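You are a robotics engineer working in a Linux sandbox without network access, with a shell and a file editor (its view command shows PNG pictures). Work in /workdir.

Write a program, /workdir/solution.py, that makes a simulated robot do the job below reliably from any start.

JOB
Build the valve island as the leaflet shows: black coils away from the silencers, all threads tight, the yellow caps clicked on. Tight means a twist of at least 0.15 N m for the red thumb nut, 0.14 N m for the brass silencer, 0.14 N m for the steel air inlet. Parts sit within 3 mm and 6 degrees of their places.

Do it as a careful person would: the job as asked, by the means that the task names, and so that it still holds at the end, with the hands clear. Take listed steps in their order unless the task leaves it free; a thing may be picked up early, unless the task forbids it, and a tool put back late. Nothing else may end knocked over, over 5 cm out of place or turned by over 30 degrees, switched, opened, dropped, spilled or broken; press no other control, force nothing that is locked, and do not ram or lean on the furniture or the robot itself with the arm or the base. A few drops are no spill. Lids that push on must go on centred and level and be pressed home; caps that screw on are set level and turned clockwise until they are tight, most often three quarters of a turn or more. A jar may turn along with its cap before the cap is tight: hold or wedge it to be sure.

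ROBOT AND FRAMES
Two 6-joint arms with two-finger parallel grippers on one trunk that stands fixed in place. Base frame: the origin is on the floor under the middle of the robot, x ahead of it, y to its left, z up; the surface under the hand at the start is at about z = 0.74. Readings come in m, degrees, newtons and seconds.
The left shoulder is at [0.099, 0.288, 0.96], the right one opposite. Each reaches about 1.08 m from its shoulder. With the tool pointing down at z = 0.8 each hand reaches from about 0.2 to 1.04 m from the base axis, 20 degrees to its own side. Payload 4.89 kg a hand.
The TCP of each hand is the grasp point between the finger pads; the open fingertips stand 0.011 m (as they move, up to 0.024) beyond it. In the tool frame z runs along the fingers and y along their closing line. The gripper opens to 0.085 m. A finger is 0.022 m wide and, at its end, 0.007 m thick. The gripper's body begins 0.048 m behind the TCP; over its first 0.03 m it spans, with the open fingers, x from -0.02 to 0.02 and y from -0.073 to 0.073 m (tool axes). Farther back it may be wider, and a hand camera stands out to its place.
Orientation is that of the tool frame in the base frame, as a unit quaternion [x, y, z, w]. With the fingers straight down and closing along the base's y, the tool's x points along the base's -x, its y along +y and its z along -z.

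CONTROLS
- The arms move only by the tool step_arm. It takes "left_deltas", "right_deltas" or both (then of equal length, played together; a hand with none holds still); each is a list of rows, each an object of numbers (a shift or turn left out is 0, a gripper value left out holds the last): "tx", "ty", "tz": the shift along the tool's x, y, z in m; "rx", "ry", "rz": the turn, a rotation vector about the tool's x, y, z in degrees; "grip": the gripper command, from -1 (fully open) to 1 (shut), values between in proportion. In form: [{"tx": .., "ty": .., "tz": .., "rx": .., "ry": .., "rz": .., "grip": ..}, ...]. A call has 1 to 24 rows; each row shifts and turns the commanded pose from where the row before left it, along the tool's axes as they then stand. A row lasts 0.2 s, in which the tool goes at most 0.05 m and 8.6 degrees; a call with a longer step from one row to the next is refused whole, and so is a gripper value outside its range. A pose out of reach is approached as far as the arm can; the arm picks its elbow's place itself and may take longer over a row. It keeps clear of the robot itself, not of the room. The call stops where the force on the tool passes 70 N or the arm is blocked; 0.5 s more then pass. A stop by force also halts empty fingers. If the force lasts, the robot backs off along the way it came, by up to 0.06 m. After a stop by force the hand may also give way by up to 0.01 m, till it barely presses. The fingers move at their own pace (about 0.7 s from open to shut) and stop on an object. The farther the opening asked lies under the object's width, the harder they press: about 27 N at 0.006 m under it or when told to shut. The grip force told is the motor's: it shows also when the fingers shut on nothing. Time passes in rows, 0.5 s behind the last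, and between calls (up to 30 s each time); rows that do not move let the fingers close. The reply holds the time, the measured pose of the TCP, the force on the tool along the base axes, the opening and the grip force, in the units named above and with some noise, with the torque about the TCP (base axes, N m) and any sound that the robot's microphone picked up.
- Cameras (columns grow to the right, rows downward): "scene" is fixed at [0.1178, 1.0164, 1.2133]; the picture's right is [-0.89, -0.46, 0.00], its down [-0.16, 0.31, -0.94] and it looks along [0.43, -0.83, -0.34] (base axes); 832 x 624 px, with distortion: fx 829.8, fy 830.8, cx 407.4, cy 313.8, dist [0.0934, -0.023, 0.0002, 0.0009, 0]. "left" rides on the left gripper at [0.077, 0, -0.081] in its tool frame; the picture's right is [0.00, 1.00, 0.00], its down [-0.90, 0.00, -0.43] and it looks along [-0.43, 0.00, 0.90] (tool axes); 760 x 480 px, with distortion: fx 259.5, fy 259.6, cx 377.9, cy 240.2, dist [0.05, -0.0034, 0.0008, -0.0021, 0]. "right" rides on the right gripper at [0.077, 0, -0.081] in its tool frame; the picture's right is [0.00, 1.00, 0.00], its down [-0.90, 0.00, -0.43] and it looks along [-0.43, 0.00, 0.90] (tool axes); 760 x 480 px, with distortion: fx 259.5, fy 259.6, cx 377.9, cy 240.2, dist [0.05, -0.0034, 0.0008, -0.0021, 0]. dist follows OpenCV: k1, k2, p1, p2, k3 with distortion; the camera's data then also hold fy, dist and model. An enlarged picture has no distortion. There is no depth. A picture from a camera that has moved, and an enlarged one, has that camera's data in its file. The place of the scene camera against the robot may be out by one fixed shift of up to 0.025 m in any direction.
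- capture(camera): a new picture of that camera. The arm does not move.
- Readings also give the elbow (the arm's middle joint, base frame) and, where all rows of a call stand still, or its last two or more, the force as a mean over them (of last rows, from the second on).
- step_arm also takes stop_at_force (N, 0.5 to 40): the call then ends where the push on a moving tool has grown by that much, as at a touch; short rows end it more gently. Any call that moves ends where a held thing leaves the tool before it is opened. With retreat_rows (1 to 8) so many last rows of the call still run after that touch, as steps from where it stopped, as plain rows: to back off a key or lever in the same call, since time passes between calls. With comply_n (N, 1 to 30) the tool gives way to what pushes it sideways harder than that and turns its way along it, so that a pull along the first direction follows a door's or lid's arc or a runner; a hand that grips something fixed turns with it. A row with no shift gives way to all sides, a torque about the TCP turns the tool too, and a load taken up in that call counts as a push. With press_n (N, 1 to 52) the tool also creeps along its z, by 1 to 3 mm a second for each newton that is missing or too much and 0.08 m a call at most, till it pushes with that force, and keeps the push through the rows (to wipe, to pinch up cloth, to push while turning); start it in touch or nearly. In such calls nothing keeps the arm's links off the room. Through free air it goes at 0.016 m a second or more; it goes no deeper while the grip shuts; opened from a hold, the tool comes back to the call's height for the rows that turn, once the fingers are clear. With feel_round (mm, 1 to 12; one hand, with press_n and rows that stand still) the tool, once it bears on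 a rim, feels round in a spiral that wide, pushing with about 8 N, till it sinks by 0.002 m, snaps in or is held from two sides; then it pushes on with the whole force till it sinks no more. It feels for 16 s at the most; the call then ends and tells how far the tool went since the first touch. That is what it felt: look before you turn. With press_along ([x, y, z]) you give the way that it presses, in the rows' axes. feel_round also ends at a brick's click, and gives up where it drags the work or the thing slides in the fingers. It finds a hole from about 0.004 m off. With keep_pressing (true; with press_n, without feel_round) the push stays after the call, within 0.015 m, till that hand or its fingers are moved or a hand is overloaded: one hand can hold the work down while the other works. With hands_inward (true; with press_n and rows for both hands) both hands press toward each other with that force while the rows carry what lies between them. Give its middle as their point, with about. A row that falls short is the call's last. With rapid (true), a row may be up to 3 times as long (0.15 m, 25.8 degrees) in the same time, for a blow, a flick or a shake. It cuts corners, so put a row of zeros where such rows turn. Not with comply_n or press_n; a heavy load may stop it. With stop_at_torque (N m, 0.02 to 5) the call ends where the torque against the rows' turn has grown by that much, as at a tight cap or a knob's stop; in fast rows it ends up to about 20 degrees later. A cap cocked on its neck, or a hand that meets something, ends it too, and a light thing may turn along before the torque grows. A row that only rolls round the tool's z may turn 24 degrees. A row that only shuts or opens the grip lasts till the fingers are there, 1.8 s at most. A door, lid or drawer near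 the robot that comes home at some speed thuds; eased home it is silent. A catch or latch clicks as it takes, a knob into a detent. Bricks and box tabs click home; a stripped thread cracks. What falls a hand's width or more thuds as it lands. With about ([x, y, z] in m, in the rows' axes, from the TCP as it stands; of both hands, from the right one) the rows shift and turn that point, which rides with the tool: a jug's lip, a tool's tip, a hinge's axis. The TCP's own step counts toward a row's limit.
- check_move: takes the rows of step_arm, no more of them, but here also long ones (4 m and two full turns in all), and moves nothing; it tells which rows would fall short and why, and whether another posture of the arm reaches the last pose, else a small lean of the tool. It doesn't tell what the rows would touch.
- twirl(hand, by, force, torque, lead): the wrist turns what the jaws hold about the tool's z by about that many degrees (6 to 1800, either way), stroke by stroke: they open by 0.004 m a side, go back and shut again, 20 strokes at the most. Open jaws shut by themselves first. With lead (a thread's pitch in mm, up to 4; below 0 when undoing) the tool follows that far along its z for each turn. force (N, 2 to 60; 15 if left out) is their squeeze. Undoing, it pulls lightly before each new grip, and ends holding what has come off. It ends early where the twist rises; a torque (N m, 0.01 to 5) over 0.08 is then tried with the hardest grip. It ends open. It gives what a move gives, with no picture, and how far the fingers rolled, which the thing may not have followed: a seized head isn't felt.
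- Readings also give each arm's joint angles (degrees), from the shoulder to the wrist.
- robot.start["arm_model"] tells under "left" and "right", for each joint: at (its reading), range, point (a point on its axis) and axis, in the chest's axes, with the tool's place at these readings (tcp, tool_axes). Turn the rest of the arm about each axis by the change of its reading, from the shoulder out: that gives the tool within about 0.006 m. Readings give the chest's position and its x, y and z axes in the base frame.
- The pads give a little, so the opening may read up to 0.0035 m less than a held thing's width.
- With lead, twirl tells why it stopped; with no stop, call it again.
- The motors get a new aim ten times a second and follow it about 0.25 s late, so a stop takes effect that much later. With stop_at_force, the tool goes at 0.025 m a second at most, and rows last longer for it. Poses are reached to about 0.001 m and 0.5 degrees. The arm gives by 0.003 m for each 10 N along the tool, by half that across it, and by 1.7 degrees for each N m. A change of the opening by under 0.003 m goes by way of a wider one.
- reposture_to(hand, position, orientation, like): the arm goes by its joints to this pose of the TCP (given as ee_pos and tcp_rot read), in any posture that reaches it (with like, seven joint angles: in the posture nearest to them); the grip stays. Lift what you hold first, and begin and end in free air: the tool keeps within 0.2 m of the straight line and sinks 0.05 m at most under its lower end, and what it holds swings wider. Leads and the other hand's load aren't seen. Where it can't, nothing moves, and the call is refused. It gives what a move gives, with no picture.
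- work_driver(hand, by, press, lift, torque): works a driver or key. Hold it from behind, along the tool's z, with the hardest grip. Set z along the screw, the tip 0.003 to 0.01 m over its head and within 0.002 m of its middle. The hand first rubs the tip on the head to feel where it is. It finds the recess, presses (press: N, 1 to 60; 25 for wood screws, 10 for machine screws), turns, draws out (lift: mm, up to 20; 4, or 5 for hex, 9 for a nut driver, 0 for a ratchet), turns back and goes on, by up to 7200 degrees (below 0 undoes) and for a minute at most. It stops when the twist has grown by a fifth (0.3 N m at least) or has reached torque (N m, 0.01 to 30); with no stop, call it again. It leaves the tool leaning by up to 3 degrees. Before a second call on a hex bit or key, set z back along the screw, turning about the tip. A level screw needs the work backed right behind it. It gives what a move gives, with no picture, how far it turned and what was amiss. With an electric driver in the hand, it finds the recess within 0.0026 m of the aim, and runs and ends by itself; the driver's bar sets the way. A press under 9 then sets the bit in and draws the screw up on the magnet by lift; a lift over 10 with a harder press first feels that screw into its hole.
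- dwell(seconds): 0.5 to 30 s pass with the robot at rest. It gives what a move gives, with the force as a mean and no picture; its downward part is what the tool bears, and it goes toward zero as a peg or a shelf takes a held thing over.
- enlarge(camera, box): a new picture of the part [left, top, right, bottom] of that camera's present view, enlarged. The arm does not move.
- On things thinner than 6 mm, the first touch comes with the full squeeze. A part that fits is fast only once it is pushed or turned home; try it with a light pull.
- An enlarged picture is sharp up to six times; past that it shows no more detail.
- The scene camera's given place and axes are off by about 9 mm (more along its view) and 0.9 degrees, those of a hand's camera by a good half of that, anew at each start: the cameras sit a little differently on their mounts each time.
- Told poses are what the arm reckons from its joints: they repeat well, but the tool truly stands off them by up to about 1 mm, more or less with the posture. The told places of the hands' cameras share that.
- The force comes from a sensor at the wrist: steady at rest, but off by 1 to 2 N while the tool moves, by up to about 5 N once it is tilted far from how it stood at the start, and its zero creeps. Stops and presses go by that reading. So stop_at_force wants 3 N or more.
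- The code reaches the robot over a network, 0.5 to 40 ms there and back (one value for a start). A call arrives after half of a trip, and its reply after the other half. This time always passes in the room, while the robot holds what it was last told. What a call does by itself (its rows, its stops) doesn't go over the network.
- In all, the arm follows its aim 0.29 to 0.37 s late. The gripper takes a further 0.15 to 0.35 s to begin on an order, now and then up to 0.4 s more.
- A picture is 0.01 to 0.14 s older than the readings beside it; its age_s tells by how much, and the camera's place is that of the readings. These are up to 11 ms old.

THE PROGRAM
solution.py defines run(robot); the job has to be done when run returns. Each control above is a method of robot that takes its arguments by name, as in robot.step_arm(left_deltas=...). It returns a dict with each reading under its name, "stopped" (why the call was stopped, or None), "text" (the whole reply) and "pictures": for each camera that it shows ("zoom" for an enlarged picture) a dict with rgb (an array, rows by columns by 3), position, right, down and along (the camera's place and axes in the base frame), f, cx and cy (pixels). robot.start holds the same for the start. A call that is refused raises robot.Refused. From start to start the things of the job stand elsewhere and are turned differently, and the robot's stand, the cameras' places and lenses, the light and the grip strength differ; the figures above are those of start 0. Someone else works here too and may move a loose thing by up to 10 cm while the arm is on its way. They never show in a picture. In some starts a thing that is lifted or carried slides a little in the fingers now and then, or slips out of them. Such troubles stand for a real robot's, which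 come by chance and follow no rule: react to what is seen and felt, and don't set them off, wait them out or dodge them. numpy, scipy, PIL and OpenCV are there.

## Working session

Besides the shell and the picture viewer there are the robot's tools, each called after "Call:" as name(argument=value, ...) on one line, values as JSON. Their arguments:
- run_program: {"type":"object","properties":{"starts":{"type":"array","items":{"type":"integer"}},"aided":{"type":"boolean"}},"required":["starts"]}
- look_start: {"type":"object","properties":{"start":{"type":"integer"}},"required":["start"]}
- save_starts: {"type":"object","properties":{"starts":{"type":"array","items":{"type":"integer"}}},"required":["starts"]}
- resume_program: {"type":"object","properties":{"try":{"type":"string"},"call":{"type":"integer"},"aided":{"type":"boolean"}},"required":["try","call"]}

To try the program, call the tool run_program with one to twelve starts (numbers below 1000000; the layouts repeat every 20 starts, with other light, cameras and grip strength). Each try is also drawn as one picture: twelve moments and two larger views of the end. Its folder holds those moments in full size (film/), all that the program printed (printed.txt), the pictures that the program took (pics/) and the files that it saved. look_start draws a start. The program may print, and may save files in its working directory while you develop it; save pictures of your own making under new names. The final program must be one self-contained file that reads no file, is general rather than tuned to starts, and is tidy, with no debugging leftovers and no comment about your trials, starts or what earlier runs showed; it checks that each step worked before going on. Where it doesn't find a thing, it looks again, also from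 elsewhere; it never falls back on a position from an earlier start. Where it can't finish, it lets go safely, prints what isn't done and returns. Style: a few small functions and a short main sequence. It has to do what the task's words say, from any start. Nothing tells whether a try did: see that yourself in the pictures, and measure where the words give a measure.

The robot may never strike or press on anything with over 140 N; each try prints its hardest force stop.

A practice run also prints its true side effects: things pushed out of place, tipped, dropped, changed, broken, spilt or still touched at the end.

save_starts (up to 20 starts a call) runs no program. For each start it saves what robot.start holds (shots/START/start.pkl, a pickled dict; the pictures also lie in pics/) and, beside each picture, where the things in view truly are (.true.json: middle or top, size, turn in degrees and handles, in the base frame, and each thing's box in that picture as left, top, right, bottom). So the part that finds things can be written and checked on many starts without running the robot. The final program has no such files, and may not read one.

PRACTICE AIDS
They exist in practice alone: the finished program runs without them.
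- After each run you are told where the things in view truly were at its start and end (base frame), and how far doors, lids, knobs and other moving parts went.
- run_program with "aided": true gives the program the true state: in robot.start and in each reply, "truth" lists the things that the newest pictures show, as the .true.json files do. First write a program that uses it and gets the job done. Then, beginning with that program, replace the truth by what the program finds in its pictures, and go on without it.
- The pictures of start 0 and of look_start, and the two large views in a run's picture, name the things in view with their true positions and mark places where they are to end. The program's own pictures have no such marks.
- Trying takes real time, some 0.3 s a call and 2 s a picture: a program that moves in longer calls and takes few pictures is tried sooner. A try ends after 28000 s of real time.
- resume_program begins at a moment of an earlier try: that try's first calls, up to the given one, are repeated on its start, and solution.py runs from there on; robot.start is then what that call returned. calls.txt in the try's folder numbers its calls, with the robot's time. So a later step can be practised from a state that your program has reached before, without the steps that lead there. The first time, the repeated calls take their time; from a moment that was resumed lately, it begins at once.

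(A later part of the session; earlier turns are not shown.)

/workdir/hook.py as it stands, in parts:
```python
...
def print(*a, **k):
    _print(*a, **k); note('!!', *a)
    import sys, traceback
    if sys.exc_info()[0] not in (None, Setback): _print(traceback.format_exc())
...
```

View /workdir/view/t1.png

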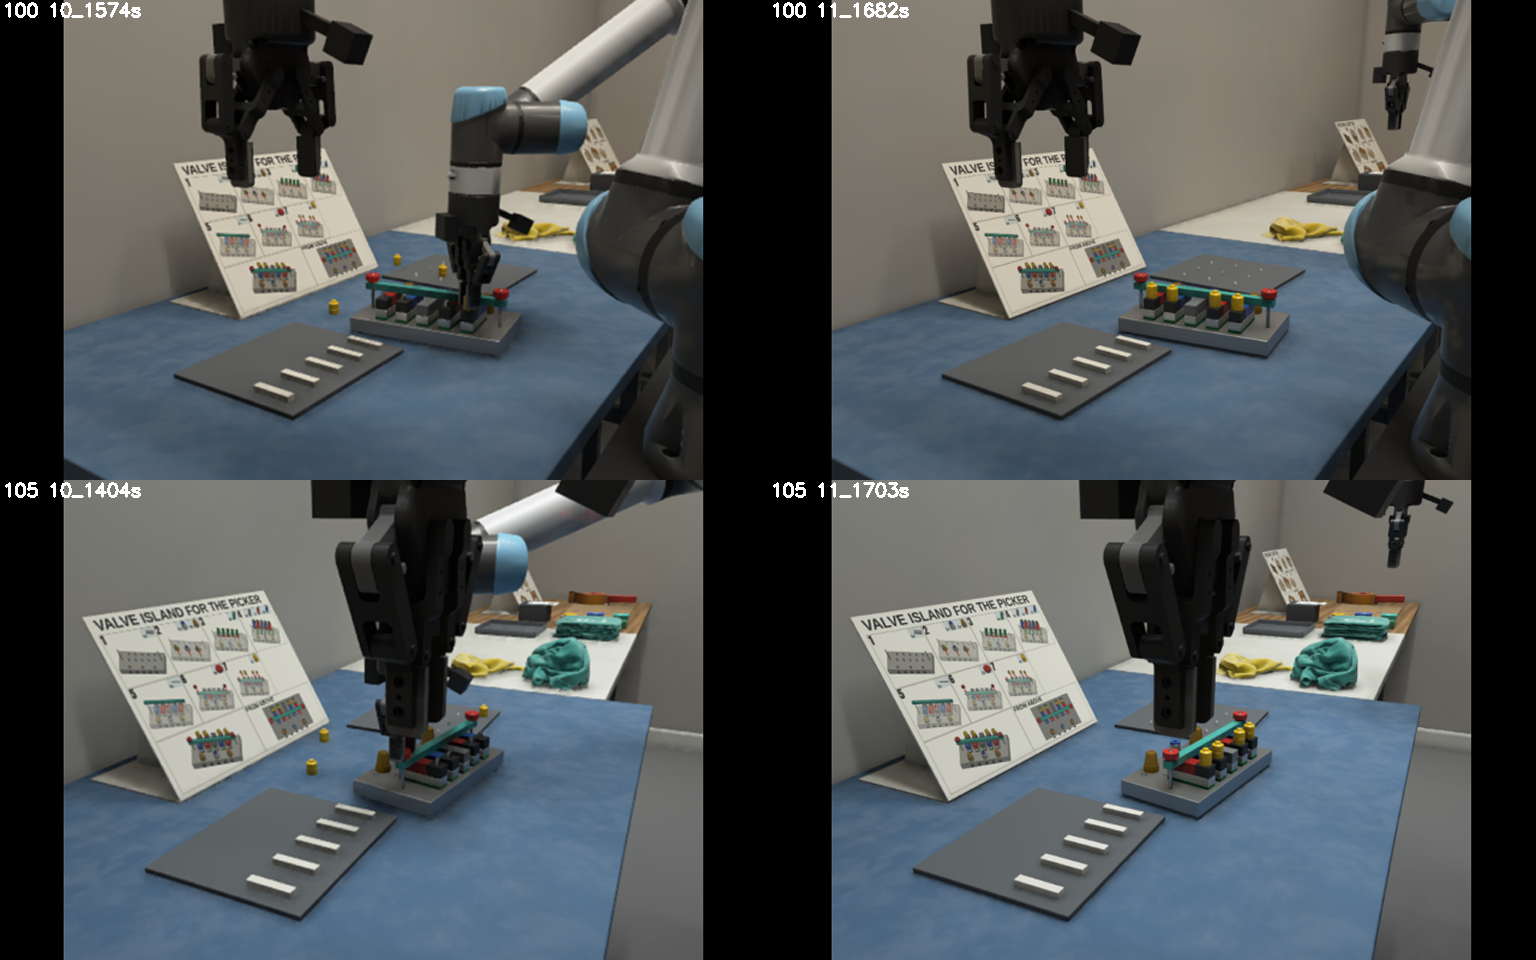

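View /workdir/view/t2.png

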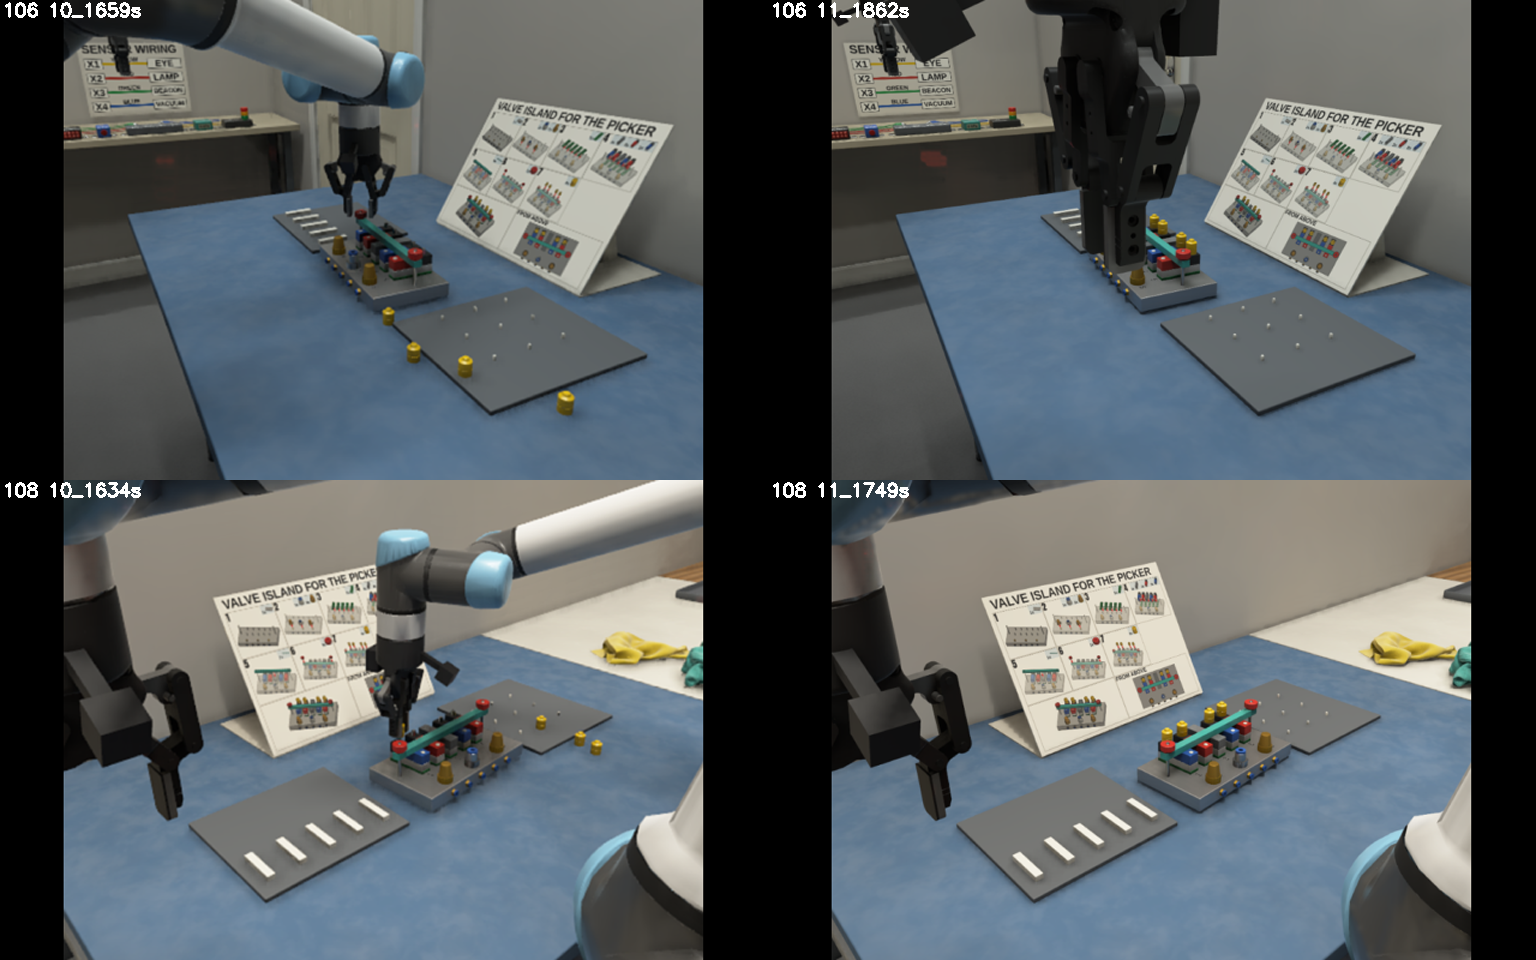

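```bash
cd /workdir && head -c 1500 runs/037_start106/calls.txt; echo ...; for s in 102 103 106 107 108; do echo "== $s"; grep -niE "left the|leaves|slip|lost|thud" runs/037_start$s/calls.txt | cut -c1-260; done; grep -n "slipped" solution.py
```

```text
1 2.7 s step_arm
2 5.2 s step_arm
3 6.8 s step_arm
4 6.9 s enlarge
5 8.7 s step_arm
6 8.8 s enlarge
7 10.6 s step_arm
8 10.7 s enlarge
9 13.3 s step_arm
10 13.4 s enlarge
11 15.3 s step_arm
12 15.3 s enlarge
13 17.4 s step_arm
14 17.4 s enlarge
15 20.1 s step_arm
16 21.7 s step_arm
17 21.8 s enlarge
18 23.6 s step_arm
19 23.6 s enlarge
20 25.7 s step_arm
21 25.8 s enlarge
22 28.4 s step_arm
23 28.5 s enlarge
24 30.4 s step_arm
25 30.4 s enlarge
26 32.5 s step_arm
27 32.5 s enlarge
28 35.2 s step_arm
29 46.5 s step_arm
30 46.5 s enlarge
31 51.4 s step_arm
32 51.5 s enlarge
33 56.0 s step_arm
34 56.0 s enlarge
35 60.2 s step_arm
36 60.2 s enlarge
37 66.4 s step_arm
38 66.4 s enlarge
39 70.9 s step_arm
40 71.0 s enlarge
41 75.6 s step_arm
42 75.6 s enlarge
43 78.2 s step_arm
44 81.9 s step_arm
45 85.8 s step_arm
46 85.8 s enlarge
47 91.5 s step_arm
48 91.5 s enlarge
49 96.3 s step_arm
50 96.3 s enlarge
51 100.4 s step_arm
52 100.4 s enlarge
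53 106.5 s step_arm
54 106.5 s enlarge
55 111.0 s step_arm
56 111.0 s enlarge
57 115.5 s step_arm
58 115.5 s enlarge
59 118.2 s step_arm
60 121.6 s step_arm
61 152.4 s step_arm
62 154.7 s step_arm
63 156.8 s step_arm
64 156.8 s enlarge
65 158.3 s step_arm
66 158.3 s enlarge
67 161.7 s step_arm
68 162.6 s step_arm
69 164.0 s step_arm
70 167.7 s step_arm
71 169.2 s step_arm
72 171.4 s step_arm
73 172.4 s step_arm
74 174.6 s step_arm
75 175.9 s step_arm
76 175.9 s enlarge
77 177.1 s step_arm
78 178.9 s step_arm
79 180.3 s step_arm
80 181.8 s ste...
== 102
== 103
== 106
== 107
== 108
806:                raise Setback(f"the {self.load.kind.name} slipped out of the {self.side} hand")
```

```bash
cd /workdir && python - <<'E'
import glob,cv2,numpy as np
f=sorted(glob.glob('runs/036_start113/pics/*.png'))[-28:-8]
ims=[]
for p in f:
    im=cv2.imread(p); im=cv2.resize(im,(300,220)); cv2.putText(im,p.split('/')[-1],(2,14),0,0.5,(255,255,255),1); ims.append(im)
cv2.imwrite('view/t3.png',np.vstack([np.hstack(ims[i:i+5]) for i in range(0,20,5)]))
E
```

```text
(no output)
```

View /workdir/view/t3.png

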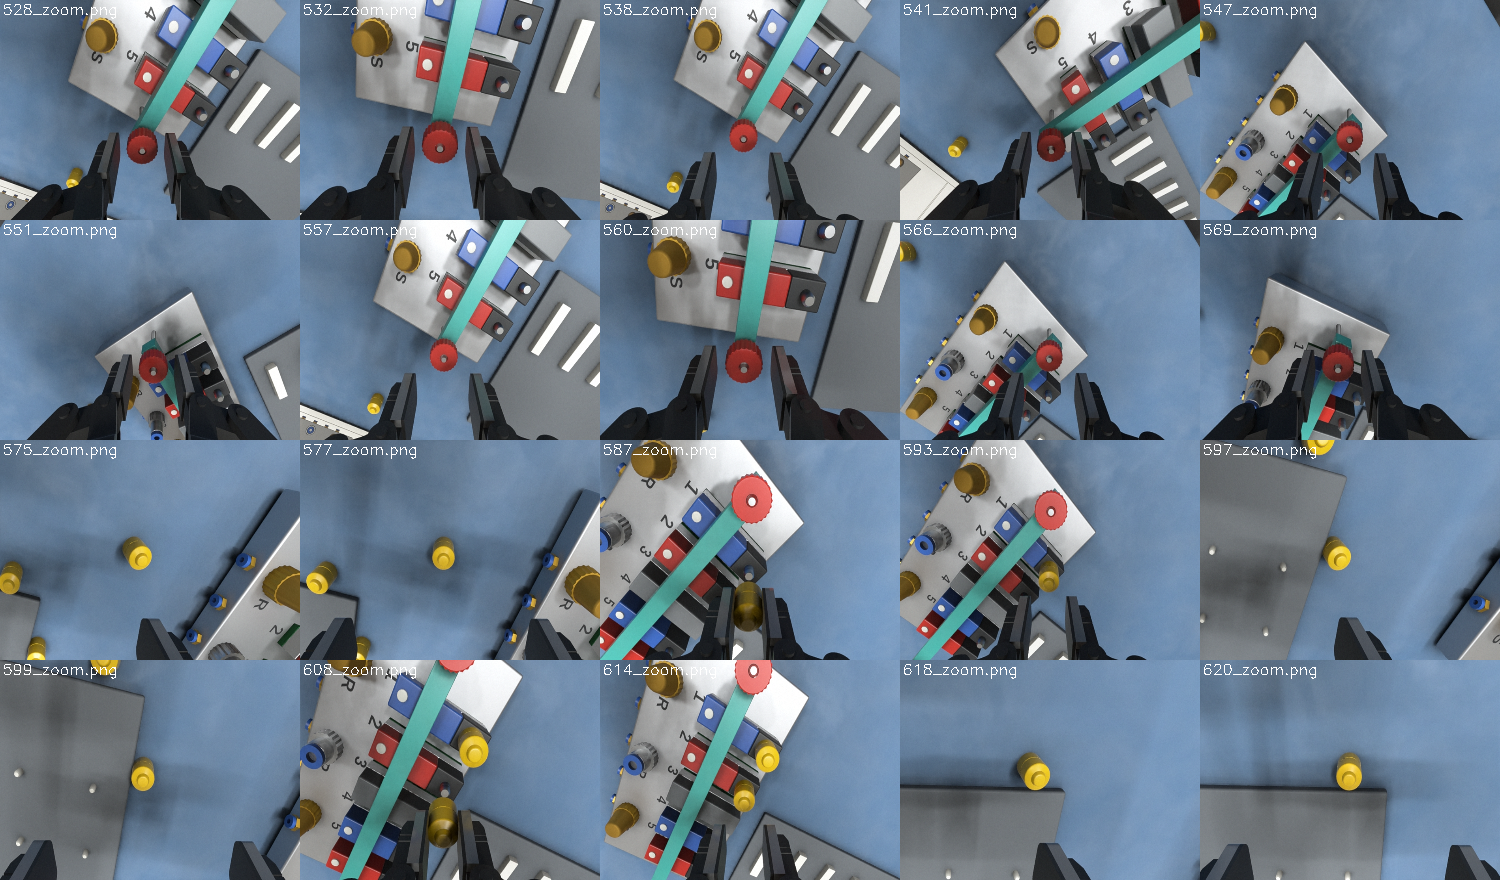

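```bash
cd /workdir && python - <<'E'
import numpy as np
# manifold; gaskets; blue; red; block; bar; caps  (x mm, y mm, turn) as reported at the end of each try
D={
100:dict(m=(516,135,9),g=[(584,171,8),(548,166,-172),(442,149,8),(512,161,-171),(477,155,-171)],b=[(549,165,8),(441,150,9)],r=[(584,171,9),(477,155,9)],k=[(513,161,7)],bar=[(515,149,8)],c=[(473,179),(580,195),(545,189),(438,174)]),
101:dict(m=(597,139,-90),g=[(622,68,-91),(623,103,-90),(624,176,-90),(623,211,-91),(623,139,-91)],b=[(624,211,-90),(623,103,-91)],r=[(624,175,-90),(623,67,-90)],k=[(624,139,-90)],bar=[(611,139,90)],c=[(647,67),(648,174),(648,211),(647,102)]),
102:dict(m=(601,90,153),g=[(525,100,153),(557,83,-28),(621,51,-28),(589,67,-27),(653,35,152)],b=[(653,35,153),(557,84,153)],r=[(621,51,153),(525,101,153)],k=[(589,67,-28)],bar=[(594,77,153)],c=[(514,79),(546,63),(610,29),(642,14)]),
103:dict(m=(786,73,170),g=[(745,54,170),(782,47,-10),(710,60,170),(852,35,170),(817,42,170)],b=[(852,36,170),(746,53,170)],r=[(710,61,170),(817,42,170)],k=[(781,48,-10)],bar=[(783,60,-10)],c=[(742,30),(848,12),(813,18),(706,37)]),
104:dict(m=(612,-16,-61),g=[(600,59,-60),(670,-67,-61),(618,27,-61),(653,-36,-61),(635,-4,-61)],b=[(653,-35,-62),(601,59,-61)],r=[(670,-67,-61),(617,28,-61)],k=[(635,-4,-61)],bar=[(624,-9,-61)],c=[(638,39),(691,-56),(674,-24),(622,71)]),
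105:dict(m=(619,40,81),g=[(593,44,-99),(581,-26,81),(604,116,-99),(587,9,-99),(599,80,-99)],b=[(582,-27,80),(598,80,80)],r=[(605,115,81),(588,9,81)],k=[(593,44,81)],bar=[(605,43,-99)],c=[(558,-23),(575,84),(564,12),(581,119)]),
106:dict(m=(726,-58,-93),g=[(752,-59,-93),(748,-131,-93),(750,-96,-93),(756,12,-93),(754,-23,-93)],b=[(750,-96,-93),(756,12,-93)],r=[(754,-24,-94),(748,-131,-93)],k=[(752,-59,-93)],bar=[(740,-58,87)],c=[(780,11),(778,-25),(774,-97),(772,-132)]),
107:dict(m=(602,24,-88),g=[(631,-47,-88),(629,-11,-88),(626,61,-88),(628,25,-88),(625,97,-88)],b=[(629,-11,-88),(625,97,-88)],r=[(627,61,-87),(630,-47,-88)],k=[(628,25,-89)],bar=[(616,25,92)],c=[(649,98),(654,-47),(651,62),(653,-10)]),
108:dict(m=(687,-19,-85),g=[(716,-53,-85),(720,-89,-85),(713,-17,-85),(707,55,-84),(711,19,-85)],b=[(716,-53,-86),(708,55,-85)],r=[(710,19,-85),(720,-89,-85)],k=[(714,-17,-85)],bar=[(701,-18,95)],c=[(739,-51),(732,57),(734,21),(744,-87)]),
109:dict(m=(598,123,-28),g=[(674,112,-28),(578,163,-28),(642,129,-28),(610,146,-28),(547,180,-27)],b=[(642,130,-28),(547,180,-28)],r=[(673,113,-28),(579,163,-28)],k=[(611,147,-28)],bar=[(604,136,152)],c=[(685,134),(558,201),(654,151),(590,184)])}
T=dict(g=[(x,26) for x in(-72,-36,0,36,72)],b=[(-72,26),(36,26)],r=[(-36,26),(72,26)],k=[(0,26)],bar=[(0,14)],c=[(x,50) for x in(-72,-36,36,72)])
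for s,d in D.items():
    x,y,a=d['m']; c,n=np.cos(np.radians(a)),np.sin(np.radians(a)); e=t=0
    for k,tg in T.items():
        L=sorted(((p[0]-x)*c+(p[1]-y)*n,-(p[0]-x)*n+(p[1]-y)*c) for p in d[k])
        e=max(e,np.linalg.norm(np.array(L)-tg,axis=1).max())
        if k!='c':
            per=360 if k in('b','r') else 180
            t=max(t,max(abs((p[2]-a+per/2)%per-per/2) for p in d[k]))
    print(s,f'{e:.1f} mm {t:.0f} deg')
E
cmp solution.py runs/037_start109/solution.py && echo same
```

```text
100 2.0 mm 2 deg
101 1.4 mm 1 deg
102 1.5 mm 1 deg
103 1.2 mm 0 deg
104 1.4 mm 1 deg
105 1.5 mm 1 deg
106 0.7 mm 1 deg
107 0.9 mm 1 deg
108 1.5 mm 1 deg
109 1.3 mm 1 deg
same
```

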